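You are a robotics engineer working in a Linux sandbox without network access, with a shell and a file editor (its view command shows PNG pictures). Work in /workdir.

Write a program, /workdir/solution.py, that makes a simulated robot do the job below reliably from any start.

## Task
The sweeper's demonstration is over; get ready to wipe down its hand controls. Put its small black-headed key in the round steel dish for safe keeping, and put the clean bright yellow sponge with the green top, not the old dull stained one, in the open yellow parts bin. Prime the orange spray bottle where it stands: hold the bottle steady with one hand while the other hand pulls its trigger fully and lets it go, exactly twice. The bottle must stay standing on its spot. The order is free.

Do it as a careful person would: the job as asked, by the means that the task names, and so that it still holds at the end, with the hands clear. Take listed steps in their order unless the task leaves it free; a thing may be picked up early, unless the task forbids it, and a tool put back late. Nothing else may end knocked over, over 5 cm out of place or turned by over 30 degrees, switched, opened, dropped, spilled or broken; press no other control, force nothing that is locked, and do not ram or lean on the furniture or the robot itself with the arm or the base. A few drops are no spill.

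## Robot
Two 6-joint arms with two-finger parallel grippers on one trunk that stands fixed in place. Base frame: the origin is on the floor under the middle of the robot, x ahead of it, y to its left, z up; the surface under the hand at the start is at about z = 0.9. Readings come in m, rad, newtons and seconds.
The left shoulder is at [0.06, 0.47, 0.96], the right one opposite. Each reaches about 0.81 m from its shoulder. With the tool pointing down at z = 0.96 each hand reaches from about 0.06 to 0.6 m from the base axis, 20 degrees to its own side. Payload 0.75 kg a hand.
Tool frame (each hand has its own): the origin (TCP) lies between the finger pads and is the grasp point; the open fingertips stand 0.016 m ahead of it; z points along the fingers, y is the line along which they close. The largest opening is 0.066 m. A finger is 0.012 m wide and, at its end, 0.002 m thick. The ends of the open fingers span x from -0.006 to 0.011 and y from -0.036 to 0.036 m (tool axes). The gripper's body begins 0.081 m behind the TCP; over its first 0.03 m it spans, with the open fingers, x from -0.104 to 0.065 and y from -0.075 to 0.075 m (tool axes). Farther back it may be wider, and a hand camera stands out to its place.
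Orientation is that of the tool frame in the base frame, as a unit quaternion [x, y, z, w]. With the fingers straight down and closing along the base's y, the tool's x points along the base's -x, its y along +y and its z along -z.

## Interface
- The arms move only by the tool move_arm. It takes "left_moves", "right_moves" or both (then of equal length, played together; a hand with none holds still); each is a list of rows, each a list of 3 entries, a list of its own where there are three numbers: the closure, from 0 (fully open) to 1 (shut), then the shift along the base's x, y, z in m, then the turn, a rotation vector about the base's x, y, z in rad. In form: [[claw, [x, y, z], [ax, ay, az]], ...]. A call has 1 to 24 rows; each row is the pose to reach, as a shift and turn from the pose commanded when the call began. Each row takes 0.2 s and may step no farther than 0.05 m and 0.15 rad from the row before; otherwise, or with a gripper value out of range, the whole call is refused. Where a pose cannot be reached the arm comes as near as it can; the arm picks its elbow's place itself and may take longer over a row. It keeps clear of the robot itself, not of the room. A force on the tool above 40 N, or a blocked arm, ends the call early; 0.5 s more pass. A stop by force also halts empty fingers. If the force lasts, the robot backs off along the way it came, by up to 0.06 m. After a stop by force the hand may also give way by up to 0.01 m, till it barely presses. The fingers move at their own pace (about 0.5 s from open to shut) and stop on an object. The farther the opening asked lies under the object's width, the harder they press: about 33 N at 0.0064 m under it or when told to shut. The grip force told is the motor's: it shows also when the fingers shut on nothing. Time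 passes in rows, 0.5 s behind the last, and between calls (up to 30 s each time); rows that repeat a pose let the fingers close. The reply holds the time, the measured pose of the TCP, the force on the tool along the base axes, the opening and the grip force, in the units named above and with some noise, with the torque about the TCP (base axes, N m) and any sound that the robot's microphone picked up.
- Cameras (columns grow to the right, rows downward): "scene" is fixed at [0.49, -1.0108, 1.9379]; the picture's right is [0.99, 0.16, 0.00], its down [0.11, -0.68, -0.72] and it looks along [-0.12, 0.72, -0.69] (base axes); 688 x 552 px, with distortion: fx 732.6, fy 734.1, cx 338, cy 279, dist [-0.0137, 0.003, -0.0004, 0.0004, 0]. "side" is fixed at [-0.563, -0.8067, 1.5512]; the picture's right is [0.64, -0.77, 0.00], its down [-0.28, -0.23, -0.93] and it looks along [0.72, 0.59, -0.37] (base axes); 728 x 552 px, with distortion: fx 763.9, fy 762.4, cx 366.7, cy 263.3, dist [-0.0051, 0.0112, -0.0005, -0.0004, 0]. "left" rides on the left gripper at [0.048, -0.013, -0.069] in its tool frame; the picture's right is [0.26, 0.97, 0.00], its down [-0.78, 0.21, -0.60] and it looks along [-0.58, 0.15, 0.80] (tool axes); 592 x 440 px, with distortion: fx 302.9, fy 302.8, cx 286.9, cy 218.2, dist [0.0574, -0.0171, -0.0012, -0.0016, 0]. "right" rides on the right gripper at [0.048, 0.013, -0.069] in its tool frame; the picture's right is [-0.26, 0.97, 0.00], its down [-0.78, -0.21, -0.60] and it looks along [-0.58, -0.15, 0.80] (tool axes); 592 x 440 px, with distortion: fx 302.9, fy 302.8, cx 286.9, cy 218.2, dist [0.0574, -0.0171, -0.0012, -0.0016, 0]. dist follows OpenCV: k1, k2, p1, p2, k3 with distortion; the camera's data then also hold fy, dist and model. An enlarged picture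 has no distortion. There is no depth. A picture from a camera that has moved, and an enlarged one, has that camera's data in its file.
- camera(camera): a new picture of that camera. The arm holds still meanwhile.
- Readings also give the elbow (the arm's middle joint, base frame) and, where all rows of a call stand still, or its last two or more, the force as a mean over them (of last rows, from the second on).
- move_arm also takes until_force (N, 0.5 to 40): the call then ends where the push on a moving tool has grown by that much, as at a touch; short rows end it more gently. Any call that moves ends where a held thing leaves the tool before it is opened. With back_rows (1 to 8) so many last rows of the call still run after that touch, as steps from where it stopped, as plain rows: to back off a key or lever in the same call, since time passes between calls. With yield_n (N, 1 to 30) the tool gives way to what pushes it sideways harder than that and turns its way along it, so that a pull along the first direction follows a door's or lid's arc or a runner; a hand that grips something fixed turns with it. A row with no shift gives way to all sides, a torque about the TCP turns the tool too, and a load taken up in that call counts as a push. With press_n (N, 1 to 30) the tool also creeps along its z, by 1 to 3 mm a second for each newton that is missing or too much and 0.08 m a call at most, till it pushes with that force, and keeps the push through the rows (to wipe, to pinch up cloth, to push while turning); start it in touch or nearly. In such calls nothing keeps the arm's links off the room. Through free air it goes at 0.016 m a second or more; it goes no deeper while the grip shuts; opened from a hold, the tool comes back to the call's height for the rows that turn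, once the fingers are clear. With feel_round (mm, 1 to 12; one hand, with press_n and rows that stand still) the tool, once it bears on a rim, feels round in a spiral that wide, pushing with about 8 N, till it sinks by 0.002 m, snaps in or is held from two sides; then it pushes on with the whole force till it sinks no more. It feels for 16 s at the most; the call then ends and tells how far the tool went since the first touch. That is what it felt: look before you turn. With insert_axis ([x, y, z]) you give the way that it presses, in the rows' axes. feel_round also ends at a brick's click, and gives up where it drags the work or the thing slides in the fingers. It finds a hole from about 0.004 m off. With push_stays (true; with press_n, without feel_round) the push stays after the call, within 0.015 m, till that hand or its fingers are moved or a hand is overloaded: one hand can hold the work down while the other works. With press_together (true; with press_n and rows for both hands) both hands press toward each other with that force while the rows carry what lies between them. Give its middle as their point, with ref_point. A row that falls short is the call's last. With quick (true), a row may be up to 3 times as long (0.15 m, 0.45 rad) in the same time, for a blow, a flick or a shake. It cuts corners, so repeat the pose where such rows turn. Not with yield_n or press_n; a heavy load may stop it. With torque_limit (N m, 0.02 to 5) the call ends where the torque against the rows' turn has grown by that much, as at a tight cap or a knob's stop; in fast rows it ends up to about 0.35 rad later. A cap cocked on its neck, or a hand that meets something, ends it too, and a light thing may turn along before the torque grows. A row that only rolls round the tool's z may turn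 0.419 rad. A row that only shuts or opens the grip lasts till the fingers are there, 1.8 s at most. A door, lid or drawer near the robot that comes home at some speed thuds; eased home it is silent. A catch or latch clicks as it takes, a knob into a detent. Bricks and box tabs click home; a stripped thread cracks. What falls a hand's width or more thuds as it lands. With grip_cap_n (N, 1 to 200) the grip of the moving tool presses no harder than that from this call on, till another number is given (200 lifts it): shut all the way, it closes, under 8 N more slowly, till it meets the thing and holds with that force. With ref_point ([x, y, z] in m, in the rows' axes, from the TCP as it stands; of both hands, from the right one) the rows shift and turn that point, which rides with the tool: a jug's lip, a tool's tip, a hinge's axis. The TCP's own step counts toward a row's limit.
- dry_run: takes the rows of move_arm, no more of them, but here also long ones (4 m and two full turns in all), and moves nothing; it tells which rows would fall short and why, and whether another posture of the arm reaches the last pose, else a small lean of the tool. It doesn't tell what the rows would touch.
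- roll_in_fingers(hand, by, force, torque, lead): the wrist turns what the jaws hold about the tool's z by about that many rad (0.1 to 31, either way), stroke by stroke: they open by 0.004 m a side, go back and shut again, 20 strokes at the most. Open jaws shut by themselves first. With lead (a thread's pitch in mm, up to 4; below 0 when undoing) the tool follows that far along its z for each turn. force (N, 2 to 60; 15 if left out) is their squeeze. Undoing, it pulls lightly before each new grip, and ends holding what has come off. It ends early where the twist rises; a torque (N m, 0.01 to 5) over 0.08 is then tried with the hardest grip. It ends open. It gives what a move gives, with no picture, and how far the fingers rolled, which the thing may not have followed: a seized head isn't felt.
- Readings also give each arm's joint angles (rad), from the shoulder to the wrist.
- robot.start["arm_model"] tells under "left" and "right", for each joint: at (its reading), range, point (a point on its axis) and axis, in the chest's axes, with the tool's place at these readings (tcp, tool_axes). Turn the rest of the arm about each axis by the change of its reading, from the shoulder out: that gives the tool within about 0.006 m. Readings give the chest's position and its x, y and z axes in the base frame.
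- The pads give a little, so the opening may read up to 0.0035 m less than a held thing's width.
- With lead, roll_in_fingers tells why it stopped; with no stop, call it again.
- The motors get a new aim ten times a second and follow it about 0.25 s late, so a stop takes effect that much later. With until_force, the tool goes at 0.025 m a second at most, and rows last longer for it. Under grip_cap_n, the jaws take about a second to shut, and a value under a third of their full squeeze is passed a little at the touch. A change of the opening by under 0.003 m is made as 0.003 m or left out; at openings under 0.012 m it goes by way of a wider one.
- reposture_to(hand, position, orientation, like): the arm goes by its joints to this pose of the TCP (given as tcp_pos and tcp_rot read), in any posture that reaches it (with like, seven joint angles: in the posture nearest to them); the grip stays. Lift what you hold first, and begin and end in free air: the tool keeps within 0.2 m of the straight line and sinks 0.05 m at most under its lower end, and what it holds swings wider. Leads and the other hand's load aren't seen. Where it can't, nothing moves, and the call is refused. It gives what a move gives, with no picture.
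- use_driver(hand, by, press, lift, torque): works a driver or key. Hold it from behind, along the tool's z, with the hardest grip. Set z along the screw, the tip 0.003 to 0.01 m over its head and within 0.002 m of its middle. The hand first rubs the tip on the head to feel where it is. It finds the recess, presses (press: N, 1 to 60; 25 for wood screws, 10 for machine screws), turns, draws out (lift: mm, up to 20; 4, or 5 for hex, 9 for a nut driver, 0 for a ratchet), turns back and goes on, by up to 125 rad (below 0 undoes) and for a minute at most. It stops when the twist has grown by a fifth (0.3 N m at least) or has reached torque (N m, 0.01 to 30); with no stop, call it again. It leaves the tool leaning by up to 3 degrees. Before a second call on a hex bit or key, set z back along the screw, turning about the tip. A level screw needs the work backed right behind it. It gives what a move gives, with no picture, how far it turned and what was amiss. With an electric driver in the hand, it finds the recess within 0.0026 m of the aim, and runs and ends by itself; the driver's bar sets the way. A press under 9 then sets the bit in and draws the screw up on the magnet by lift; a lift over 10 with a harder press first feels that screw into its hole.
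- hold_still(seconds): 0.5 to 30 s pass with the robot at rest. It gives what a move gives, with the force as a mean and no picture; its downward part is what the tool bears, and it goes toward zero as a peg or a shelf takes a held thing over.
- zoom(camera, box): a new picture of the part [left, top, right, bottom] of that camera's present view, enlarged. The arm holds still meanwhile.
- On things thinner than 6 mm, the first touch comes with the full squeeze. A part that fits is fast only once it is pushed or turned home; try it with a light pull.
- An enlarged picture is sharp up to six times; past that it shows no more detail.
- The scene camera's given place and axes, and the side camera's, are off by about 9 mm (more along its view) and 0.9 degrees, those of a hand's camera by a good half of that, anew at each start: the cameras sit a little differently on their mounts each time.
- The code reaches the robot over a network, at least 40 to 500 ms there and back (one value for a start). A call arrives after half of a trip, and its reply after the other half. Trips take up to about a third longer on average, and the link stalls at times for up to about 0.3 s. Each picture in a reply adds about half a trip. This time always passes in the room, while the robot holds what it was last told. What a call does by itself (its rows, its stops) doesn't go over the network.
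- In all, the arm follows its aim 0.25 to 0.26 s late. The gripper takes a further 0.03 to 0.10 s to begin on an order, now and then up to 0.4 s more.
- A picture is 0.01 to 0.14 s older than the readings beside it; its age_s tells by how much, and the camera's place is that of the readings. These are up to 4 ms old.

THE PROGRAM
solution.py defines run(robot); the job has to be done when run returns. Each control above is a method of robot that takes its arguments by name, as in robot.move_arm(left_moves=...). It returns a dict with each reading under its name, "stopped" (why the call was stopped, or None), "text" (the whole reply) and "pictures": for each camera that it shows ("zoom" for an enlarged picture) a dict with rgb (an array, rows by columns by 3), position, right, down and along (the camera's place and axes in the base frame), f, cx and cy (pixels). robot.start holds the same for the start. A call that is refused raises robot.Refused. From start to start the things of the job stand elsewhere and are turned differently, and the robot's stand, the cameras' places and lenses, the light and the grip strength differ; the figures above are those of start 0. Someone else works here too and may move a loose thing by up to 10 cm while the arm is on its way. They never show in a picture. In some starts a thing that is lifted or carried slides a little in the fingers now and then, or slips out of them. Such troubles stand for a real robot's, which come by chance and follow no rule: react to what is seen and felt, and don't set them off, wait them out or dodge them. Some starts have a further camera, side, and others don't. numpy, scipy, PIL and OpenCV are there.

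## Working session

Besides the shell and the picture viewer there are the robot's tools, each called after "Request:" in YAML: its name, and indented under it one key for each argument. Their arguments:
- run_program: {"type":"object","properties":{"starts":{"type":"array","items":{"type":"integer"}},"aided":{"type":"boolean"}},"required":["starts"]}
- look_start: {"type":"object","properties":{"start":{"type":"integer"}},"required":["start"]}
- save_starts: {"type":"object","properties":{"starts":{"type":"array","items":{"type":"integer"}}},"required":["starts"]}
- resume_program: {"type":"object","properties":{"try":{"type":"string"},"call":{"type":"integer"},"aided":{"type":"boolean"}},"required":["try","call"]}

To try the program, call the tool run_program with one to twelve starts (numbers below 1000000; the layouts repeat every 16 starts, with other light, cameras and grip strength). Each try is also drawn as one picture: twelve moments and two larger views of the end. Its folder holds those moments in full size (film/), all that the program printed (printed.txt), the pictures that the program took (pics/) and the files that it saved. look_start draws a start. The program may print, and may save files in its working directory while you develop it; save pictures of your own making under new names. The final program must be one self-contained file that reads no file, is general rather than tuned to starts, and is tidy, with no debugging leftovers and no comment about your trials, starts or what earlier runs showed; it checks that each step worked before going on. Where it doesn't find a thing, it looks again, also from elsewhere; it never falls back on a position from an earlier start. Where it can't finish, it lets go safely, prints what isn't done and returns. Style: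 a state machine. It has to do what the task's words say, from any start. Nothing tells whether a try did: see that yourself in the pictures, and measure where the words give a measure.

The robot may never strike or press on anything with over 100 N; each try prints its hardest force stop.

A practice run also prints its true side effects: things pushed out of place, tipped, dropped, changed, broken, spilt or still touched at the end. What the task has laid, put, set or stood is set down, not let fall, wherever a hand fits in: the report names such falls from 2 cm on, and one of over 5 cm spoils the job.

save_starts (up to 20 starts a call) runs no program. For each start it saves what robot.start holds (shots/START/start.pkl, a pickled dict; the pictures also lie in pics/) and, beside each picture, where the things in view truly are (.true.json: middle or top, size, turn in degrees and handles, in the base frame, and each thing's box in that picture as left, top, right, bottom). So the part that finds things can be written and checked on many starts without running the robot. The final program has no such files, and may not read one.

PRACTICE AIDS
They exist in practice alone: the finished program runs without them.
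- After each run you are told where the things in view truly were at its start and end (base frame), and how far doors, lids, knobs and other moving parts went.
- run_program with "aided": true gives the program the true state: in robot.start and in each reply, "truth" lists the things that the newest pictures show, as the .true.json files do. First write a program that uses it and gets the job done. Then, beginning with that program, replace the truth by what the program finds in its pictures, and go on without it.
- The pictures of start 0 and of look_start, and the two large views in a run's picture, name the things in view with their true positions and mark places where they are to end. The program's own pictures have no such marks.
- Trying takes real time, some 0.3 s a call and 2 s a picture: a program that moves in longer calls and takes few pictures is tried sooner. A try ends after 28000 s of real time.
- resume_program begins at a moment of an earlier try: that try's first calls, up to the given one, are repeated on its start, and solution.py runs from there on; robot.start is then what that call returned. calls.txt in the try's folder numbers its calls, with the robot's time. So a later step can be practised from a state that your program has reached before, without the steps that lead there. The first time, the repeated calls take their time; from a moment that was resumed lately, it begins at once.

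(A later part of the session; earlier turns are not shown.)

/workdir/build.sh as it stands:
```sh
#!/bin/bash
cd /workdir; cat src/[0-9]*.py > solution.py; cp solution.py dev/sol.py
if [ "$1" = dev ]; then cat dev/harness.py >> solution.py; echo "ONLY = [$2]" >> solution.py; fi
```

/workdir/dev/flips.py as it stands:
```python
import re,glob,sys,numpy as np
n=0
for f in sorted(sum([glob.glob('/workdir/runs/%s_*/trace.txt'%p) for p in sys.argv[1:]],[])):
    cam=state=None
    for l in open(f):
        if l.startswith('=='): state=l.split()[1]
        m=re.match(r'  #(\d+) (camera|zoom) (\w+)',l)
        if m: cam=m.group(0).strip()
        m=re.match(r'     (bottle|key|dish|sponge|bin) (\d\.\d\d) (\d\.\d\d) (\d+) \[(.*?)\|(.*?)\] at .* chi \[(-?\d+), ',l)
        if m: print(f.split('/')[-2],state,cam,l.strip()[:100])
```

Request:
run_program:
  starts: [70,75,76,77,78,79,86,91]

```text
start 70: the program ran to its end; ended at 251 s after 200 calls; force stops 0; side effects: none; picture: runs/040_start70/film.png
truly, at the start (base frame, m): sweeper key middle [0.47, 0.149, 0.903], turned -180.0 degrees; steel parts dish middle [0.571, 0.182, 0.921], turned 5.0 degrees; sponge middle [0.439, -0.14, 0.916]; parts bin middle [0.51, -0.362, 0.962], turned 95.0 degrees; degreaser spray middle [0.474, 0.035, 1.035], turned -4.0 degrees; degreaser spray trigger middle [0.437, 0.037, 1.125], turned to -0.0 degrees (shut 0.0, open 20.0); glass cleaner spray trigger middle [0.686, -0.483, 1.125], turned to -0.0 degrees (shut 0.0, open 20.0)
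truly, at the end (base frame, m): sweeper key middle [0.513, 0.25, 0.917], turned -172.0 degrees; steel parts dish middle [0.514, 0.254, 0.921], turned 3.0 degrees; sponge middle [0.545, -0.352, 0.92]; parts bin middle [0.525, -0.361, 0.962], turned 94.0 degrees; degreaser spray middle [0.474, 0.034, 1.035], turned -4.0 degrees; degreaser spray trigger middle [0.438, 0.037, 1.125], turned to -0.0 degrees (shut 0.0, open 20.0); glass cleaner spray trigger middle [0.686, -0.483, 1.125], turned to -0.0 degrees (shut 0.0, open 20.0)
truly, parts that move: degreaser spray trigger turns from 0 (shut) to 20 (open) degrees: -0 at the start, -0 to 20 on the way, -0 at the end; glass cleaner spray trigger turns from 0 (shut) to 20 (open) degrees: -0 at the start, -0 to -0 on the way, -0 at the end
FIND: the dish has been moved
The job is done.
max force 28 heard [(166, 'click'), (182, 'click')]

start 75: the program ran to its end; ended at 293 s after 191 calls; force stops 0; side effects: none; picture: runs/040_start75/film.png
truly, at the start (base frame, m): sweeper key middle [0.52, 0.249, 0.903], turned -180.0 degrees; steel parts dish middle [0.557, 0.464, 0.921], turned -149.0 degrees; sponge middle [0.546, -0.036, 0.916]; parts bin middle [0.549, -0.237, 0.962], turned -12.0 degrees; degreaser spray middle [0.51, 0.157, 1.035], turned -54.0 degrees; degreaser spray trigger middle [0.488, 0.187, 1.125], turned to -0.0 degrees (shut 0.0, open 20.0); glass cleaner spray trigger middle [0.736, -0.383, 1.125], turned to -0.0 degrees (shut 0.0, open 20.0)
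truly, at the end (base frame, m): sweeper key middle [0.556, 0.468, 0.917], turned -148.0 degrees; steel parts dish middle [0.559, 0.465, 0.921], turned -149.0 degrees; sponge middle [0.559, -0.198, 0.92]; parts bin middle [0.549, -0.237, 0.962], turned -12.0 degrees; degreaser spray middle [0.512, 0.159, 1.035], turned -67.0 degrees; degreaser spray trigger middle [0.497, 0.193, 1.125], turned to -0.0 degrees (shut 0.0, open 20.0)
truly, parts that move: degreaser spray trigger turns from 0 (shut) to 20 (open) degrees: -0 at the start, -0 to 20 on the way, -0 at the end; glass cleaner spray trigger turns from 0 (shut) to 20 (open) degrees: -0 at the start, -0 to -0 on the way, -0 at the end
PICK: the key is not where it was
The job is done.
max force 30 heard [(158, 'click'), (174, 'click')]

start 76: the program ran to its end; ended at 250 s after 182 calls; force stops 0; side effects: none; picture: runs/040_start76/film.png
truly, at the start (base frame, m): sweeper key middle [0.47, 0.199, 0.903], turned -180.0 degrees; steel parts dish middle [0.585, 0.321, 0.921], turned -169.0 degrees; sponge middle [0.586, -0.124, 0.916]; parts bin middle [0.491, -0.364, 0.962], turned -158.0 degrees; degreaser spray middle [0.614, 0.007, 1.035], turned 66.0 degrees; degreaser spray trigger middle [0.599, -0.027, 1.125], turned to -0.0 degrees (shut 0.0, open 20.0); glass cleaner spray trigger middle [0.686, -0.433, 1.125], turned to -0.0 degrees (shut 0.0, open 20.0)
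truly, at the end (base frame, m): sweeper key middle [0.586, 0.323, 0.917], turned -150.0 degrees; steel parts dish middle [0.585, 0.321, 0.921], turned -169.0 degrees; sponge middle [0.48, -0.326, 0.92]; parts bin middle [0.491, -0.364, 0.962], turned -158.0 degrees; degreaser spray middle [0.615, 0.006, 1.035], turned 66.0 degrees; degreaser spray trigger middle [0.6, -0.027, 1.125], turned to -0.0 degrees (shut 0.0, open 20.0); glass cleaner spray trigger middle [0.686, -0.433, 1.125], turned to -0.0 degrees (shut 0.0, open 20.0)
truly, parts that move: degreaser spray trigger turns from 0 (shut) to 20 (open) degrees: -0 at the start, -0 to 20 on the way, -0 at the end; glass cleaner spray trigger turns from 0 (shut) to 20 (open) degrees: -0 at the start, -0 to -0 on the way, -0 at the end
The job is done.
max force 31 heard [(148, 'click'), (164, 'click')]

start 77: the program ran to its end; ended at 236 s after 181 calls; force stops 0; side effects: none; picture: runs/040_start77/film.png
truly, at the start (base frame, m): sweeper key middle [0.42, 0.149, 0.903], turned -180.0 degrees; steel parts dish middle [0.527, 0.328, 0.921], turned -158.0 degrees; sponge middle [0.441, -0.034, 0.916]; parts bin middle [0.404, -0.375, 0.962], turned 0.0 degrees; degreaser spray middle [0.587, -0.03, 1.035], turned -79.0 degrees; degreaser spray trigger middle [0.58, 0.006, 1.125], turned to -0.0 degrees (shut 0.0, open 20.0); glass cleaner spray trigger middle [0.636, -0.483, 1.125], turned to -0.0 degrees (shut 0.0, open 20.0); glass cleaner spray middle [0.67, -0.47, 1.035], turned 20.0 degrees; measuring jug middle [0.69, 0.57, 0.972], turned -80.0 degrees
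truly, at the end (base frame, m): sweeper key middle [0.529, 0.329, 0.917], turned -152.0 degrees; steel parts dish middle [0.527, 0.328, 0.921], turned -158.0 degrees; sponge middle [0.415, -0.418, 0.92]; parts bin middle [0.404, -0.375, 0.962], turned 0.0 degrees; degreaser spray middle [0.587, -0.029, 1.035], turned -79.0 degrees; degreaser spray trigger middle [0.58, 0.007, 1.125], turned to -0.0 degrees (shut 0.0, open 20.0); glass cleaner spray trigger middle [0.636, -0.483, 1.125], turned to -0.0 degrees (shut 0.0, open 20.0); glass cleaner spray middle [0.67, -0.47, 1.035], turned 20.0 degrees
truly, parts that move: degreaser spray trigger turns from 0 (shut) to 20 (open) degrees: -0 at the start, -0 to 20 on the way, -0 at the end; glass cleaner spray trigger turns from 0 (shut) to 20 (open) degrees: -0 at the start, -0 to -0 on the way, -0 at the end
The job is done.
max force 27 heard [(149, 'click'), (163, 'click')]

start 78: the program ran to its end; ended at 210 s after 161 calls; force stops 0; side effects: none; picture: runs/040_start78/film.png
truly, at the start (base frame, m): sweeper key middle [0.47, 0.149, 0.903], turned -180.0 degrees; steel parts dish middle [0.591, 0.278, 0.921], turned 134.0 degrees; sponge middle [0.6, -0.136, 0.916]; parts bin middle [0.527, -0.409, 0.962], turned 173.0 degrees; degreaser spray middle [0.558, 0.065, 1.035], turned -33.0 degrees; degreaser spray trigger middle [0.527, 0.085, 1.125], turned to -0.0 degrees (shut 0.0, open 20.0); glass cleaner spray trigger middle [0.686, -0.483, 1.125], turned to -0.0 degrees (shut 0.0, open 20.0)
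truly, at the end (base frame, m): sweeper key middle [0.595, 0.277, 0.917], turned -152.0 degrees; steel parts dish middle [0.591, 0.278, 0.921], turned 134.0 degrees; sponge middle [0.516, -0.454, 0.92]; parts bin middle [0.527, -0.409, 0.962], turned 173.0 degrees; degreaser spray middle [0.557, 0.067, 1.035], turned -42.0 degrees; degreaser spray trigger middle [0.529, 0.091, 1.125], turned to -0.0 degrees (shut 0.0, open 20.0); glass cleaner spray trigger middle [0.686, -0.483, 1.125], turned to -0.0 degrees (shut 0.0, open 20.0)
truly, parts that move: degreaser spray trigger turns from 0 (shut) to 20 (open) degrees: -0 at the start, -0 to 20 on the way, -0 at the end; glass cleaner spray trigger turns from 0 (shut) to 20 (open) degrees: -0 at the start, -0 to -0 on the way, -0 at the end
The job is done.
max force 30 heard [(125, 'click'), (143, 'click')]

start 79: the program ran to its end; ended at 257 s after 190 calls; force stops 0; side effects: none; picture: runs/040_start79/film.png
truly, at the start (base frame, m): sweeper key middle [0.42, 0.249, 0.903], turned -180.0 degrees; steel parts dish middle [0.526, 0.262, 0.921], turned 91.0 degrees; sponge middle [0.423, -0.066, 0.916]; parts bin middle [0.421, -0.291, 0.962], turned 170.0 degrees; degreaser spray middle [0.529, 0.064, 1.035], turned 156.0 degrees; degreaser spray trigger middle [0.563, 0.049, 1.125], turned to -0.0 degrees (shut 0.0, open 20.0); glass cleaner spray trigger middle [0.636, -0.383, 1.125], turned to -0.0 degrees (shut 0.0, open 20.0); glass cleaner spray middle [0.67, -0.37, 1.035], turned 20.0 degrees
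truly, at the end (base frame, m): sweeper key middle [0.555, 0.186, 0.917], turned 14.0 degrees; steel parts dish middle [0.557, 0.185, 0.921], turned 92.0 degrees; sponge middle [0.412, -0.343, 0.92]; parts bin middle [0.421, -0.291, 0.962], turned 170.0 degrees; degreaser spray middle [0.531, 0.063, 1.035], turned 156.0 degrees; degreaser spray trigger middle [0.564, 0.048, 1.125], turned to -0.0 degrees (shut 0.0, open 20.0); glass cleaner spray trigger middle [0.636, -0.383, 1.125], turned to -0.0 degrees (shut 0.0, open 20.0); glass cleaner spray middle [0.67, -0.37, 1.035], turned 20.0 degrees
truly, parts that move: degreaser spray trigger turns from 0 (shut) to 20 (open) degrees: -0 at the start, -0 to 20 on the way, -0 at the end; glass cleaner spray trigger turns from 0 (shut) to 20 (open) degrees: -0 at the start, -0 to -0 on the way, -0 at the end
MAKE_ROOM: the dish has been moved
The job is done.
max force 30 heard [(155, 'click'), (170, 'click')]

start 86: the program ran to its end; ended at 259 s after 195 calls; force stops 0; side effects: none; picture: runs/040_start86/film.png
truly, at the start (base frame, m): sweeper key middle [0.47, 0.149, 0.903], turned -180.0 degrees; steel parts dish middle [0.571, 0.182, 0.921], turned 5.0 degrees; sponge middle [0.439, -0.14, 0.916]; parts bin middle [0.51, -0.362, 0.962], turned 95.0 degrees; degreaser spray middle [0.474, 0.035, 1.035], turned -4.0 degrees; degreaser spray trigger middle [0.437, 0.037, 1.125], turned to -0.0 degrees (shut 0.0, open 20.0); glass cleaner spray trigger middle [0.686, -0.483, 1.125], turned to -0.0 degrees (shut 0.0, open 20.0)
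truly, at the end (base frame, m): sweeper key middle [0.573, 0.178, 0.917], turned -154.0 degrees; steel parts dish middle [0.571, 0.182, 0.921], turned 5.0 degrees; sponge middle [0.568, -0.35, 0.92]; parts bin middle [0.51, -0.362, 0.962], turned 94.0 degrees; degreaser spray middle [0.475, 0.034, 1.035], turned -4.0 degrees; degreaser spray trigger middle [0.438, 0.036, 1.125], turned to -0.0 degrees (shut 0.0, open 20.0); glass cleaner spray trigger middle [0.686, -0.483, 1.125], turned to -0.0 degrees (shut 0.0, open 20.0)
truly, parts that move: degreaser spray trigger turns from 0 (shut) to 20 (open) degrees: -0 at the start, -0 to 20 on the way, -0 at the end; glass cleaner spray trigger turns from 0 (shut) to 20 (open) degrees: -0 at the start, -0 to -0 on the way, -0 at the end
The job is done.
max force 28 heard [(163, 'click'), (177, 'click')]

start 91: the program ran to its end; ended at 270 s after 211 calls; force stops 0; side effects: none; picture: runs/040_start91/film.png
truly, at the start (base frame, m): sweeper key middle [0.52, 0.249, 0.903], turned -180.0 degrees; steel parts dish middle [0.557, 0.464, 0.921], turned -149.0 degrees; sponge middle [0.546, -0.036, 0.916]; parts bin middle [0.549, -0.237, 0.962], turned -12.0 degrees; degreaser spray middle [0.51, 0.157, 1.035], turned -54.0 degrees; degreaser spray trigger middle [0.488, 0.187, 1.125], turned to -0.0 degrees (shut 0.0, open 20.0); glass cleaner spray trigger middle [0.736, -0.383, 1.125], turned to -0.0 degrees (shut 0.0, open 20.0)
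truly, at the end (base frame, m): sweeper key middle [0.544, 0.467, 0.917], turned -147.0 degrees; steel parts dish middle [0.557, 0.464, 0.921], turned -149.0 degrees; sponge middle [0.555, -0.202, 0.92]; parts bin middle [0.549, -0.237, 0.962], turned -12.0 degrees; degreaser spray middle [0.51, 0.16, 1.035], turned -70.0 degrees; degreaser spray trigger middle [0.497, 0.195, 1.125], turned to -0.0 degrees (shut 0.0, open 20.0)
truly, parts that move: degreaser spray trigger turns from 0 (shut) to 20 (open) degrees: -0 at the start, -0 to 20 on the way, -0 at the end; glass cleaner spray trigger turns from 0 (shut) to 20 (open) degrees: -0 at the start, -0 to -0 on the way, -0 at the end
PICK: the key is not to be seen
The job is done.
max force 33 heard [(175, 'click'), (191, 'click')]
```

```bash
cd /workdir && python3 dev/flips.py 040; for s in 75 91; do grep -B7 -A0 "!! setback" runs/040_start$s/trace.txt | grep -v "bottle\|bin\|sponge" | cut -c1-140; grep "     key " runs/040_start$s/trace.txt | cut -c1-100; done
```

```text
040_start70 FIND #35 camera scene dish 0.83 1.00 211 [-55.1 70.9 0.7|-0.0 0.2 -2.0] at 0.515 0.255 0 chi [309, 1]
040_start75 PICK #28 camera left key 0.96 0.92 259 [60.7 -1.1 -2.6|0.1 0.1 8.8] at 0.586 0.266 -80 chi [195, 0]
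040_start79 MAKE_ROOM #27 camera scene dish 0.95 1.00 253 [29.7 -76.3 0.4|0.1 0.1 -0.5] at 0.560 0.190 0 chi [313, 0]
040_start91 FIND #40 camera left key 0.71 0.95 146 [60.5 -72.2 -7.9|0.1 0.6 2.9] at 0.587 0.194 -86 chi [214, 3]
  #28 camera left
     (key? None in sight 1.00)
     key 0.96 0.92 259 [60.7 -1.1 -2.6|0.1 0.1 8.8] at 0.586 0.266 -80 chi [195, 0]
     (dish? 0.96 0.17 115 in sight 0.12)
!! setback
     key NEW 0.69 1.00 257 [0.0 0.0 -0.0|0.0 0.0 0.0] at 0.525 0.268 -88 chi [0]
     key 0.95 1.00 221 [2.5 -0.7 -2.9|0.1 0.1 -1.3] at 0.527 0.267 -90 chi [0]
     key 0.96 0.92 259 [60.7 -1.1 -2.6|0.1 0.1 8.8] at 0.586 0.266 -80 chi [195, 0]
     key 0.98 1.00 230 [0.0 0.4 -1.7|0.0 0.0 0.1] at 0.587 0.267 -80 chi [0]
     key 0.80 1.00 218 [1.8 -3.0 -4.2|0.2 0.2 -1.5] at 0.587 0.263 -81 chi [1]
     key 0.66 1.00 191 [1.6 -2.8 -1.8|-0.0 0.0 -1.3] at 0.586 0.261 -82 chi [2]
     (key? None in sight 0.50)
  #31 camera left
     (key? None in sight 1.00)
     (dish? 0.95 0.15 105 in sight 0.11)
!! setback
     key NEW 0.71 1.00 266 [0.0 0.0 -0.0|0.0 0.0 0.0] at 0.524 0.268 -88 chi [0]
     key 0.89 1.00 201 [5.1 -1.8 -3.0|0.1 0.1 -1.0] at 0.529 0.265 -89 chi [1]
     key 0.71 0.95 146 [60.5 -72.2 -7.9|0.1 0.6 2.9] at 0.587 0.194 -86 chi [214, 3]
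     key 0.93 1.00 218 [-2.1 -0.5 -2.0|0.1 0.1 2.2] at 0.583 0.194 -83 chi [1]
     key 0.82 1.00 231 [-2.7 -8.7 -1.3|0.1 0.0 1.5] at 0.581 0.186 -82 chi [2]
     key 0.67 1.00 186 [2.3 -5.8 -1.4|0.0 -0.0 -1.7] at 0.583 0.189 -86 chi [5]
```

Request:
run_program:
  starts: [80,81,82,83,84,85,87,88,89,90,92,102]

```text
start 80: the program ran to its end; ended at 292 s after 180 calls; force stops 0; side effects: none; picture: runs/041_start80/film.png
truly, at the start (base frame, m): sweeper key middle [0.37, 0.099, 0.903], turned -180.0 degrees; steel parts dish middle [0.366, 0.245, 0.921], turned 78.0 degrees; sponge middle [0.35, -0.114, 0.916]; parts bin middle [0.404, -0.361, 0.962], turned 154.0 degrees; degreaser spray middle [0.574, 0.002, 1.035], turned -62.0 degrees; degreaser spray trigger middle [0.557, 0.035, 1.125], turned to -0.0 degrees (shut 0.0, open 20.0); glass cleaner spray trigger middle [0.586, -0.533, 1.125], turned to -0.0 degrees (shut 0.0, open 20.0); glass cleaner spray middle [0.62, -0.52, 1.035], turned 20.0 degrees; measuring jug middle [0.64, 0.52, 0.972], turned -80.0 degrees
truly, at the end (base frame, m): sweeper key middle [0.365, 0.242, 0.917], turned -166.0 degrees; steel parts dish middle [0.366, 0.245, 0.921], turned 78.0 degrees; sponge middle [0.41, -0.351, 0.92]; parts bin middle [0.411, -0.344, 0.962], turned 154.0 degrees; degreaser spray middle [0.575, 0.002, 1.035], turned -62.0 degrees; degreaser spray trigger middle [0.558, 0.035, 1.125], turned to -0.0 degrees (shut 0.0, open 20.0); glass cleaner spray trigger middle [0.586, -0.533, 1.125], turned to -0.0 degrees (shut 0.0, open 20.0); glass cleaner spray middle [0.62, -0.52, 1.035], turned 20.0 degrees; measuring jug middle [0.64, 0.52, 0.972], turned -80.0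 degrees
truly, parts that move: degreaser spray trigger turns from 0 (shut) to 20 (open) degrees: -0 at the start, -0 to 20 on the way, -0 at the end; glass cleaner spray trigger turns from 0 (shut) to 20 (open) degrees: -0 at the start, -0 to -0 on the way, -0 at the end
The job is done.
max force 24 heard [(145, 'click'), (160, 'click')]

start 81: the program ran to its end; ended at 282 s after 172 calls; force stops 0; side effects: none; picture: runs/041_start81/film.png
truly, at the start (base frame, m): sweeper key middle [0.37, 0.199, 0.903], turned -180.0 degrees; steel parts dish middle [0.463, 0.348, 0.921], turned -165.0 degrees; sponge middle [0.515, -0.085, 0.916]; parts bin middle [0.413, -0.301, 0.962], turned -3.0 degrees; degreaser spray middle [0.408, 0.11, 1.035], turned -16.0 degrees; degreaser spray trigger middle [0.372, 0.12, 1.125], turned to -0.0 degrees (shut 0.0, open 20.0); glass cleaner spray trigger middle [0.586, -0.433, 1.125], turned to -0.0 degrees (shut 0.0, open 20.0); glass cleaner spray middle [0.62, -0.42, 1.035], turned 20.0 degrees; measuring jug middle [0.64, 0.62, 0.972], turned -80.0 degrees; torch middle [0.63, 0.33, 0.922], turned -90.0 degrees
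truly, at the end (base frame, m): sweeper key middle [0.462, 0.345, 0.917], turned -150.0 degrees; steel parts dish middle [0.463, 0.348, 0.921], turned -165.0 degrees; sponge middle [0.404, -0.36, 0.92]; parts bin middle [0.413, -0.301, 0.962], turned -3.0 degrees; degreaser spray middle [0.409, 0.108, 1.035], turned -16.0 degrees; degreaser spray trigger middle [0.374, 0.118, 1.125], turned to -0.0 degrees (shut 0.0, open 20.0); glass cleaner spray trigger middle [0.586, -0.433, 1.125], turned to -0.0 degrees (shut 0.0, open 20.0); glass cleaner spray middle [0.62, -0.42, 1.035], turned 20.0 degrees
truly, parts that move: degreaser spray trigger turns from 0 (shut) to 20 (open) degrees: -0 at the start, -0 to 20 on the way, -0 at the end; glass cleaner spray trigger turns from 0 (shut) to 20 (open) degrees: -0 at the start, -0 to -0 on the way, -0 at the end
The job is done.
max force 23 heard [(135, 'click'), (152, 'click')]

start 82: the program ran to its end; ended at 222 s after 177 calls; force stops 0; side effects: none; picture: runs/041_start82/film.png
truly, at the start (base frame, m): sweeper key middle [0.37, 0.099, 0.903], turned -180.0 degrees; steel parts dish middle [0.434, 0.299, 0.921], turned 72.0 degrees; sponge middle [0.402, -0.116, 0.916]; parts bin middle [0.413, -0.347, 0.962], turned 70.0 degrees; degreaser spray middle [0.491, 0.054, 1.035], turned -77.0 degrees; degreaser spray trigger middle [0.483, 0.09, 1.125], turned to -0.0 degrees (shut 0.0, open 20.0); glass cleaner spray trigger middle [0.586, -0.533, 1.125], turned to -0.0 degrees (shut 0.0, open 20.0); glass cleaner spray middle [0.62, -0.52, 1.035], turned 20.0 degrees; measuring jug middle [0.64, 0.52, 0.972], turned -80.0 degrees
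truly, at the end (base frame, m): sweeper key middle [0.433, 0.301, 0.917], turned -150.0 degrees; steel parts dish middle [0.434, 0.299, 0.921], turned 72.0 degrees; sponge middle [0.44, -0.362, 0.92]; parts bin middle [0.413, -0.347, 0.962], turned 70.0 degrees; degreaser spray middle [0.493, 0.056, 1.035], turned -77.0 degrees; degreaser spray trigger middle [0.485, 0.092, 1.125], turned to -0.0 degrees (shut 0.0, open 20.0); glass cleaner spray trigger middle [0.586, -0.533, 1.125], turned to -0.0 degrees (shut 0.0, open 20.0); glass cleaner spray middle [0.62, -0.52, 1.035], turned 20.0 degrees; measuring jug middle [0.64, 0.52, 0.972], turned -80.0 degrees
truly, parts that move: degreaser spray trigger turns from 0 (shut) to 20 (open) degrees: -0 at the start, -0 to 20 on the way, -0 at the end; glass cleaner spray trigger turns from 0 (shut) to 20 (open) degrees: -0 at the start, -0 to -0 on the way, -0 at the end
The job is done.
max force 26 heard [(144, 'click'), (159, 'click')]

start 83: the program ran to its end; ended at 211 s after 173 calls; force stops 0; side effects: none; picture: runs/041_start83/film.png
truly, at the start (base frame, m): sweeper key middle [0.47, 0.099, 0.903], turned -180.0 degrees; steel parts dish middle [0.512, 0.304, 0.921], turned 32.0 degrees; sponge middle [0.588, -0.168, 0.916]; parts bin middle [0.508, -0.399, 0.962], turned -160.0 degrees; degreaser spray middle [0.553, 0.029, 1.035], turned -155.0 degrees; degreaser spray trigger middle [0.586, 0.045, 1.125], turned to -0.0 degrees (shut 0.0, open 20.0); glass cleaner spray trigger middle [0.686, -0.533, 1.125], turned to -0.0 degrees (shut 0.0, open 20.0)
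truly, at the end (base frame, m): sweeper key middle [0.513, 0.3, 0.917], turned -167.0 degrees; steel parts dish middle [0.512, 0.304, 0.921], turned 32.0 degrees; sponge middle [0.516, -0.441, 0.92]; parts bin middle [0.508, -0.399, 0.962], turned -160.0 degrees; degreaser spray middle [0.555, 0.03, 1.035], turned -154.0 degrees; degreaser spray trigger middle [0.588, 0.045, 1.125], turned to -0.0 degrees (shut 0.0, open 20.0); glass cleaner spray trigger middle [0.686, -0.533, 1.125], turned to -0.0 degrees (shut 0.0, open 20.0)
truly, parts that move: degreaser spray trigger turns from 0 (shut) to 20 (open) degrees: -0 at the start, -0 to 20 on the way, -0 at the end; glass cleaner spray trigger turns from 0 (shut) to 20 (open) degrees: -0 at the start, -0 to -0 on the way, -0 at the end
The job is done.
max force 25 heard [(141, 'click'), (153, 'click')]

start 84: the program ran to its end; ended at 201 s after 166 calls; force stops 0; side effects: none; picture: runs/041_start84/film.png
truly, at the start (base frame, m): sweeper key middle [0.47, 0.099, 0.903], turned -180.0 degrees; steel parts dish middle [0.518, 0.282, 0.921], turned -136.0 degrees; sponge middle [0.593, -0.181, 0.916]; parts bin middle [0.489, -0.411, 0.962], turned -40.0 degrees; degreaser spray middle [0.546, -0.064, 1.035], turned -176.0 degrees; degreaser spray trigger middle [0.583, -0.062, 1.125], turned to -0.0 degrees (shut 0.0, open 20.0); glass cleaner spray trigger middle [0.686, -0.533, 1.125], turned to -0.0 degrees (shut 0.0, open 20.0)
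truly, at the end (base frame, m): sweeper key middle [0.521, 0.282, 0.917], turned -163.0 degrees; steel parts dish middle [0.518, 0.282, 0.921], turned -136.0 degrees; sponge middle [0.525, -0.37, 0.92]; parts bin middle [0.489, -0.411, 0.962], turned -40.0 degrees; degreaser spray middle [0.549, -0.063, 1.035], turned -178.0 degrees; degreaser spray trigger middle [0.585, -0.062, 1.125], turned to -0.0 degrees (shut 0.0, open 20.0); glass cleaner spray trigger middle [0.686, -0.533, 1.125], turned to -0.0 degrees (shut 0.0, open 20.0)
truly, parts that move: degreaser spray trigger turns from 0 (shut) to 20 (open) degrees: -0 at the start, -0 to 20 on the way, -0 at the end; glass cleaner spray trigger turns from 0 (shut) to 20 (open) degrees: -0 at the start, -0 to -0 on the way, -0 at the end
The job is done.
max force 28 heard [(133, 'click'), (146, 'click')]

start 85: the program ran to its end; ended at 278 s after 179 calls; force stops 0; side effects: none; picture: runs/041_start85/film.png
truly, at the start (base frame, m): sweeper key middle [0.47, 0.149, 0.903], turned -180.0 degrees; steel parts dish middle [0.556, 0.337, 0.921], turned 154.0 degrees; sponge middle [0.474, -0.203, 0.916]; parts bin middle [0.556, -0.416, 0.962], turned -173.0 degrees; degreaser spray middle [0.547, 0.051, 1.035], turned 120.0 degrees; degreaser spray trigger middle [0.565, 0.019, 1.125], turned to -0.0 degrees (shut 0.0, open 20.0); glass cleaner spray trigger middle [0.686, -0.483, 1.125], turned to -0.0 degrees (shut 0.0, open 20.0)
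truly, at the end (base frame, m): sweeper key middle [0.557, 0.333, 0.917], turned -150.0 degrees; steel parts dish middle [0.556, 0.337, 0.921], turned 154.0 degrees; sponge middle [0.575, -0.476, 0.92]; parts bin middle [0.556, -0.416, 0.962], turned -173.0 degrees; degreaser spray middle [0.548, 0.048, 1.035], turned 118.0 degrees; degreaser spray trigger middle [0.565, 0.016, 1.125], turned to -0.0 degrees (shut 0.0, open 20.0); glass cleaner spray trigger middle [0.686, -0.483, 1.125], turned to -0.0 degrees (shut 0.0, open 20.0)
truly, parts that move: degreaser spray trigger turns from 0 (shut) to 20 (open) degrees: -0 at the start, -0 to 20 on the way, -0 at the end; glass cleaner spray trigger turns from 0 (shut) to 20 (open) degrees: -0 at the start, -0 to -0 on the way, -0 at the end
The job is done.
max force 26 heard [(142, 'click'), (161, 'click')]

start 87: the program ran to its end; ended at 208 s after 179 calls; force stops 0; side effects: none; picture: runs/041_start87/film.png
truly, at the start (base frame, m): sweeper key middle [0.42, 0.199, 0.903], turned -180.0 degrees; steel parts dish middle [0.521, 0.302, 0.921], turned 3.0 degrees; sponge middle [0.491, -0.098, 0.916]; parts bin middle [0.512, -0.345, 0.962], turned 1.0 degrees; degreaser spray middle [0.544, 0.083, 1.035], turned 13.0 degrees; degreaser spray trigger middle [0.508, 0.075, 1.125], turned to -0.0 degrees (shut 0.0, open 20.0); glass cleaner spray trigger middle [0.636, -0.433, 1.125], turned to -0.0 degrees (shut 0.0, open 20.0); glass cleaner spray middle [0.67, -0.42, 1.035], turned 20.0 degrees
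truly, at the end (base frame, m): sweeper key middle [0.523, 0.301, 0.917], turned -162.0 degrees; steel parts dish middle [0.521, 0.302, 0.921], turned 3.0 degrees; sponge middle [0.523, -0.388, 0.92]; parts bin middle [0.512, -0.345, 0.962], turned 1.0 degrees; degreaser spray middle [0.544, 0.083, 1.035], turned 13.0 degrees; degreaser spray trigger middle [0.508, 0.075, 1.125], turned to -0.0 degrees (shut 0.0, open 20.0); glass cleaner spray trigger middle [0.636, -0.433, 1.125], turned to -0.0 degrees (shut 0.0, open 20.0); glass cleaner spray middle [0.67, -0.42, 1.035], turned 20.0 degrees
truly, parts that move: degreaser spray trigger turns from 0 (shut) to 20 (open) degrees: -0 at the start, -0 to 20 on the way, -0 at the end; glass cleaner spray trigger turns from 0 (shut) to 20 (open) degrees: -0 at the start, -0 to -0 on the way, -0 at the end
The job is done.
max force 26 heard [(144, 'click'), (159, 'click')]

start 88: the program ran to its end; ended at 225 s after 183 calls; force stops 0; side effects: none; picture: runs/041_start88/film.png
truly, at the start (base frame, m): sweeper key middle [0.52, 0.149, 0.903], turned -180.0 degrees; steel parts dish middle [0.562, 0.313, 0.921], turned -66.0 degrees; sponge middle [0.49, -0.164, 0.916]; parts bin middle [0.543, -0.396, 0.962], turned -37.0 degrees; degreaser spray middle [0.56, 0.01, 1.035], turned 72.0 degrees; degreaser spray trigger middle [0.549, -0.025, 1.125], turned to -0.0 degrees (shut 0.0, open 20.0); glass cleaner spray trigger middle [0.736, -0.483, 1.125], turned to -0.0 degrees (shut 0.0, open 20.0)
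truly, at the end (base frame, m): sweeper key middle [0.56, 0.313, 0.917], turned -167.0 degrees; steel parts dish middle [0.562, 0.313, 0.921], turned -66.0 degrees; sponge middle [0.502, -0.443, 0.92]; parts bin middle [0.543, -0.396, 0.962], turned -37.0 degrees; degreaser spray middle [0.562, 0.011, 1.035], turned 71.0 degrees; degreaser spray trigger middle [0.551, -0.024, 1.125], turned to -0.0 degrees (shut 0.0, open 20.0); glass cleaner spray trigger middle [0.736, -0.483, 1.125], turned to -0.0 degrees (shut 0.0, open 20.0)
truly, parts that move: degreaser spray trigger turns from 0 (shut) to 20 (open) degrees: -0 at the start, -0 to 20 on the way, -0 at the end; glass cleaner spray trigger turns from 0 (shut) to 20 (open) degrees: -0 at the start, -0 to -0 on the way, -0 at the end
The job is done.
max force 26 heard [(146, 'click'), (163, 'click')]

start 89: the program ran to its end; ended at 207 s after 173 calls; force stops 0; side effects: none; picture: runs/041_start89/film.png
truly, at the start (base frame, m): sweeper key middle [0.37, 0.199, 0.903], turned -180.0 degrees; steel parts dish middle [0.413, 0.364, 0.921], turned -42.0 degrees; sponge middle [0.499, -0.07, 0.916]; parts bin middle [0.406, -0.284, 0.962], turned 70.0 degrees; degreaser spray middle [0.365, 0.039, 1.035], turned 153.0 degrees; degreaser spray trigger middle [0.398, 0.022, 1.125], turned to -0.0 degrees (shut 0.0, open 20.0); glass cleaner spray trigger middle [0.586, -0.433, 1.125], turned to -0.0 degrees (shut 0.0, open 20.0); glass cleaner spray middle [0.62, -0.42, 1.035], turned 20.0 degrees; measuring jug middle [0.64, 0.62, 0.972], turned -80.0 degrees; torch middle [0.63, 0.33, 0.922], turned -90.0 degrees
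truly, at the end (base frame, m): sweeper key middle [0.408, 0.359, 0.917], turned -147.0 degrees; steel parts dish middle [0.413, 0.364, 0.921], turned -42.0 degrees; sponge middle [0.448, -0.288, 0.92]; parts bin middle [0.406, -0.284, 0.962], turned 70.0 degrees; degreaser spray middle [0.366, 0.037, 1.035], turned 153.0 degrees; degreaser spray trigger middle [0.399, 0.02, 1.125], turned to -0.0 degrees (shut 0.0, open 20.0); glass cleaner spray trigger middle [0.586, -0.433, 1.125], turned to -0.0 degrees (shut 0.0, open 20.0); glass cleaner spray middle [0.62, -0.42, 1.035], turned 20.0 degrees
truly, parts that move: degreaser spray trigger turns from 0 (shut) to 20 (open) degrees: -0 at the start, -0 to 20 on the way, -0 at the end; glass cleaner spray trigger turns from 0 (shut) to 20 (open) degrees: -0 at the start, -0 to -0 on the way, -0 at the end
The job is done.
max force 21 heard [(139, 'click'), (153, 'click')]

start 90: the program ran to its end; ended at 253 s after 179 calls; force stops 0; side effects: none; picture: runs/041_start90/film.png
truly, at the start (base frame, m): sweeper key middle [0.42, 0.249, 0.903], turned -180.0 degrees; steel parts dish middle [0.545, 0.459, 0.921], turned 165.0 degrees; sponge middle [0.492, -0.048, 0.916]; parts bin middle [0.445, -0.228, 0.962], turned 87.0 degrees; degreaser spray middle [0.487, 0.167, 1.035], turned -178.0 degrees; degreaser spray trigger middle [0.524, 0.169, 1.125], turned to -0.0 degrees (shut 0.0, open 20.0); glass cleaner spray trigger middle [0.636, -0.383, 1.125], turned to -0.0 degrees (shut 0.0, open 20.0); glass cleaner spray middle [0.67, -0.37, 1.035], turned 20.0 degrees
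truly, at the end (base frame, m): sweeper key middle [0.547, 0.457, 0.917], turned -149.0 degrees; steel parts dish middle [0.545, 0.459, 0.921], turned 165.0 degrees; sponge middle [0.431, -0.207, 0.92]; parts bin middle [0.445, -0.226, 0.962], turned 87.0 degrees; degreaser spray middle [0.49, 0.168, 1.035], turned -175.0 degrees; degreaser spray trigger middle [0.526, 0.171, 1.125], turned to -0.0 degrees (shut 0.0, open 20.0); glass cleaner spray trigger middle [0.636, -0.383, 1.125], turned to -0.0 degrees (shut 0.0, open 20.0); glass cleaner spray middle [0.67, -0.37, 1.035], turned 20.0 degrees
truly, parts that move: degreaser spray trigger turns from 0 (shut) to 20 (open) degrees: -0 at the start, -0 to 20 on the way, -0 at the end; glass cleaner spray trigger turns from 0 (shut) to 20 (open) degrees: -0 at the start, -0 to -0 on the way, -0 at the end
The job is done.
max force 24 heard [(142, 'click'), (159, 'click')]

start 92: the program ran to its end; ended at 243 s after 227 calls; force stops 0; side effects: none; picture: runs/041_start92/film.png
truly, at the start (base frame, m): sweeper key middle [0.47, 0.199, 0.903], turned -180.0 degrees; steel parts dish middle [0.585, 0.321, 0.921], turned -169.0 degrees; sponge middle [0.586, -0.124, 0.916]; parts bin middle [0.491, -0.364, 0.962], turned -158.0 degrees; degreaser spray middle [0.614, 0.007, 1.035], turned 66.0 degrees; degreaser spray trigger middle [0.599, -0.027, 1.125], turned to -0.0 degrees (shut 0.0, open 20.0); glass cleaner spray trigger middle [0.686, -0.433, 1.125], turned to -0.0 degrees (shut 0.0, open 20.0)
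truly, at the end (base frame, m): sweeper key middle [0.586, 0.319, 0.917], turned 150.0 degrees; steel parts dish middle [0.585, 0.321, 0.921], turned -169.0 degrees; sponge middle [0.531, -0.421, 0.92]; parts bin middle [0.493, -0.368, 0.962], turned -158.0 degrees; degreaser spray middle [0.615, 0.006, 1.035], turned 66.0 degrees; degreaser spray trigger middle [0.6, -0.027, 1.125], turned to -0.0 degrees (shut 0.0, open 20.0); glass cleaner spray trigger middle [0.686, -0.433, 1.125], turned to -0.0 degrees (shut 0.0, open 20.0)
truly, parts that move: degreaser spray trigger turns from 0 (shut) to 20 (open) degrees: -0 at the start, -0 to 20 on the way, -0 at the end; glass cleaner spray trigger turns from 0 (shut) to 20 (open) degrees: -0 at the start, -0 to -0 on the way, -0 at the end
PICK: the key is not where it was
PICK: the key is not in the fingers
The job is done.
max force 30 heard [(193, 'click'), (209, 'click')]

start 102: the program ran to its end; ended at 242 s after 208 calls; force stops 0; side effects: none; picture: runs/041_start102/film.png
truly, at the start (base frame, m): sweeper key middle [0.47, 0.149, 0.903], turned -180.0 degrees; steel parts dish middle [0.571, 0.182, 0.921], turned 5.0 degrees; sponge middle [0.439, -0.14, 0.916]; parts bin middle [0.51, -0.362, 0.962], turned 95.0 degrees; degreaser spray middle [0.474, 0.035, 1.035], turned -4.0 degrees; degreaser spray trigger middle [0.437, 0.037, 1.125], turned to -0.0 degrees (shut 0.0, open 20.0); glass cleaner spray trigger middle [0.686, -0.483, 1.125], turned to -0.0 degrees (shut 0.0, open 20.0)
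truly, at the end (base frame, m): sweeper key middle [0.572, 0.18, 0.917], turned -150.0 degrees; steel parts dish middle [0.571, 0.182, 0.921], turned 5.0 degrees; sponge middle [0.552, -0.35, 0.92]; parts bin middle [0.51, -0.362, 0.962], turned 94.0 degrees; degreaser spray middle [0.475, 0.033, 1.035], turned -4.0 degrees; degreaser spray trigger middle [0.439, 0.036, 1.125], turned to -0.0 degrees (shut 0.0, open 20.0); glass cleaner spray trigger middle [0.686, -0.483, 1.125], turned to -0.0 degrees (shut 0.0, open 20.0)
truly, parts that move: degreaser spray trigger turns from 0 (shut) to 20 (open) degrees: -0 at the start, -0 to 20 on the way, -0 at the end; glass cleaner spray trigger turns from 0 (shut) to 20 (open) degrees: -0 at the start, -0 to -0 on the way, -0 at the end
The job is done.
max force 27 heard [(177, 'click'), (190, 'click')]
```

```bash
cd /workdir && ./build.sh && tail -30 solution.py && wc -l solution.py && python3 -c "import ast;ast.parse(open('solution.py').read())" && grep -n "open(\|harness\|truth" solution.py | head; grep -n "not in the fingers" -B25 -A12 runs/041_start92/trace.txt | cut -c1-170 | head -80
```

```text
    def recover(self):
        if self.chore is None:
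            return State.CALIBRATE
        if self.chore is self.priming:
            return State.LET_GO
        if self.chore.hand.load and self.chore.holding():
            return State.CARRY if self.worth_trying(self.chore) and self.chore.carries < 3 else State.PUT_BACK
        self.chore.let_go()
        return State.CHOOSE

    def give_up(self):
        for hand in self.rig.hands.values():
            with suppress(Setback):
                if hand.load:
                    hand.sink()
            with suppress(Setback):
                hand.load = []
                hand.grip(FULL_OPENING)
                hand.rest()
        return State.REPORT

    def report(self):
        faults = [fault for chore in self.chores for fault in chore.faults()]
        print('Not done: ' + '; '.join(faults) if faults else 'The job is done.')
        return State.DONE


def run(robot):
    Job(robot).run()
2054 solution.py
```

```bash
cd /workdir && ls runs/041_start92; grep -n "fingers" runs/041_start92/*.txt | cut -c1-220 | head; cat runs/041_start92/printed.txt | head -20
```

```text
calls.txt
film
film.png
fit_000_scene.jpg
fit_000_side.jpg
fit_004_left.jpg
fit_008_right.jpg
fit_010_scene.jpg
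fit_011_left.jpg
fit_013_scene.jpg
fit_017_side.jpg
fit_020_scene.jpg
fit_021_left.jpg
fit_025_scene.jpg
fit_026_left.jpg
fit_029_scene.jpg
fit_030_left.jpg
fit_033_scene.jpg
fit_035_scene.jpg
fit_036_left.jpg
fit_038_left.jpg
fit_042_scene.jpg
fit_043_left.jpg
fit_046_scene.jpg
fit_047_left.jpg
fit_050_scene.jpg
fit_051_left.jpg
fit_053_left.jpg
fit_061_scene.jpg
fit_062_left.jpg
fit_064_scene.jpg
fit_068_side.jpg
fit_071_scene.jpg
fit_072_left.jpg
fit_075_scene.jpg
fit_076_left.jpg
fit_079_scene.jpg
fit_080_left.jpg
fit_082_left.jpg
fit_088_scene.jpg
fit_090_scene.jpg
fit_091_left.jpg
fit_098_scene.jpg
fit_099_left.jpg
fit_102_scene.jpg
fit_104_scene.jpg
fit_106_scene.jpg
fit_107_right.jpg
fit_110_scene.jpg
fit_112_scene.jpg
fit_113_right.jpg
fit_115_scene.jpg
fit_117_scene.jpg
fit_118_right.jpg
fit_120_right.jpg
fit_126_held.jpg
fit_128_scene.jpg
fit_130_scene.jpg
fit_131_held.jpg
fit_132_right.jpg
fit_133_scene.jpg
fit_146_scene.jpg
fit_147_right.jpg
fit_150_scene.jpg
fit_152_scene.jpg
fit_154_scene.jpg
fit_155_left.jpg
fit_157_scene.jpg
fit_159_scene.jpg
fit_161_scene.jpg
fit_162_right.jpg
fit_164_scene.jpg
fit_167_scene.jpg
fit_169_scene.jpg
fit_170_left.jpg
fit_173_scene.jpg
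fit_175_scene.jpg
fit_176_right.jpg
fit_178_right.jpg
fit_183_left.jpg
fit_186_left.jpg
fit_187_left.jpg
fit_191_left.jpg
fit_199_left.jpg
fit_201_left.jpg
fit_204_left.jpg
fit_207_left.jpg
fit_219_right.jpg
fit_221_scene.jpg
fit_223_scene.jpg
fit_225_scene.jpg
fit_227_scene.jpg
log.pkl
pics
printed.txt
solution.py
start.pkl
trace.txt
runs/041_start92/printed.txt:2:PICK: the key is not in the fingers
PICK: the key is not where it was
PICK: the key is not in the fingers
The job is done.
max force 30 heard [(193, 'click'), (209, 'click')]
```

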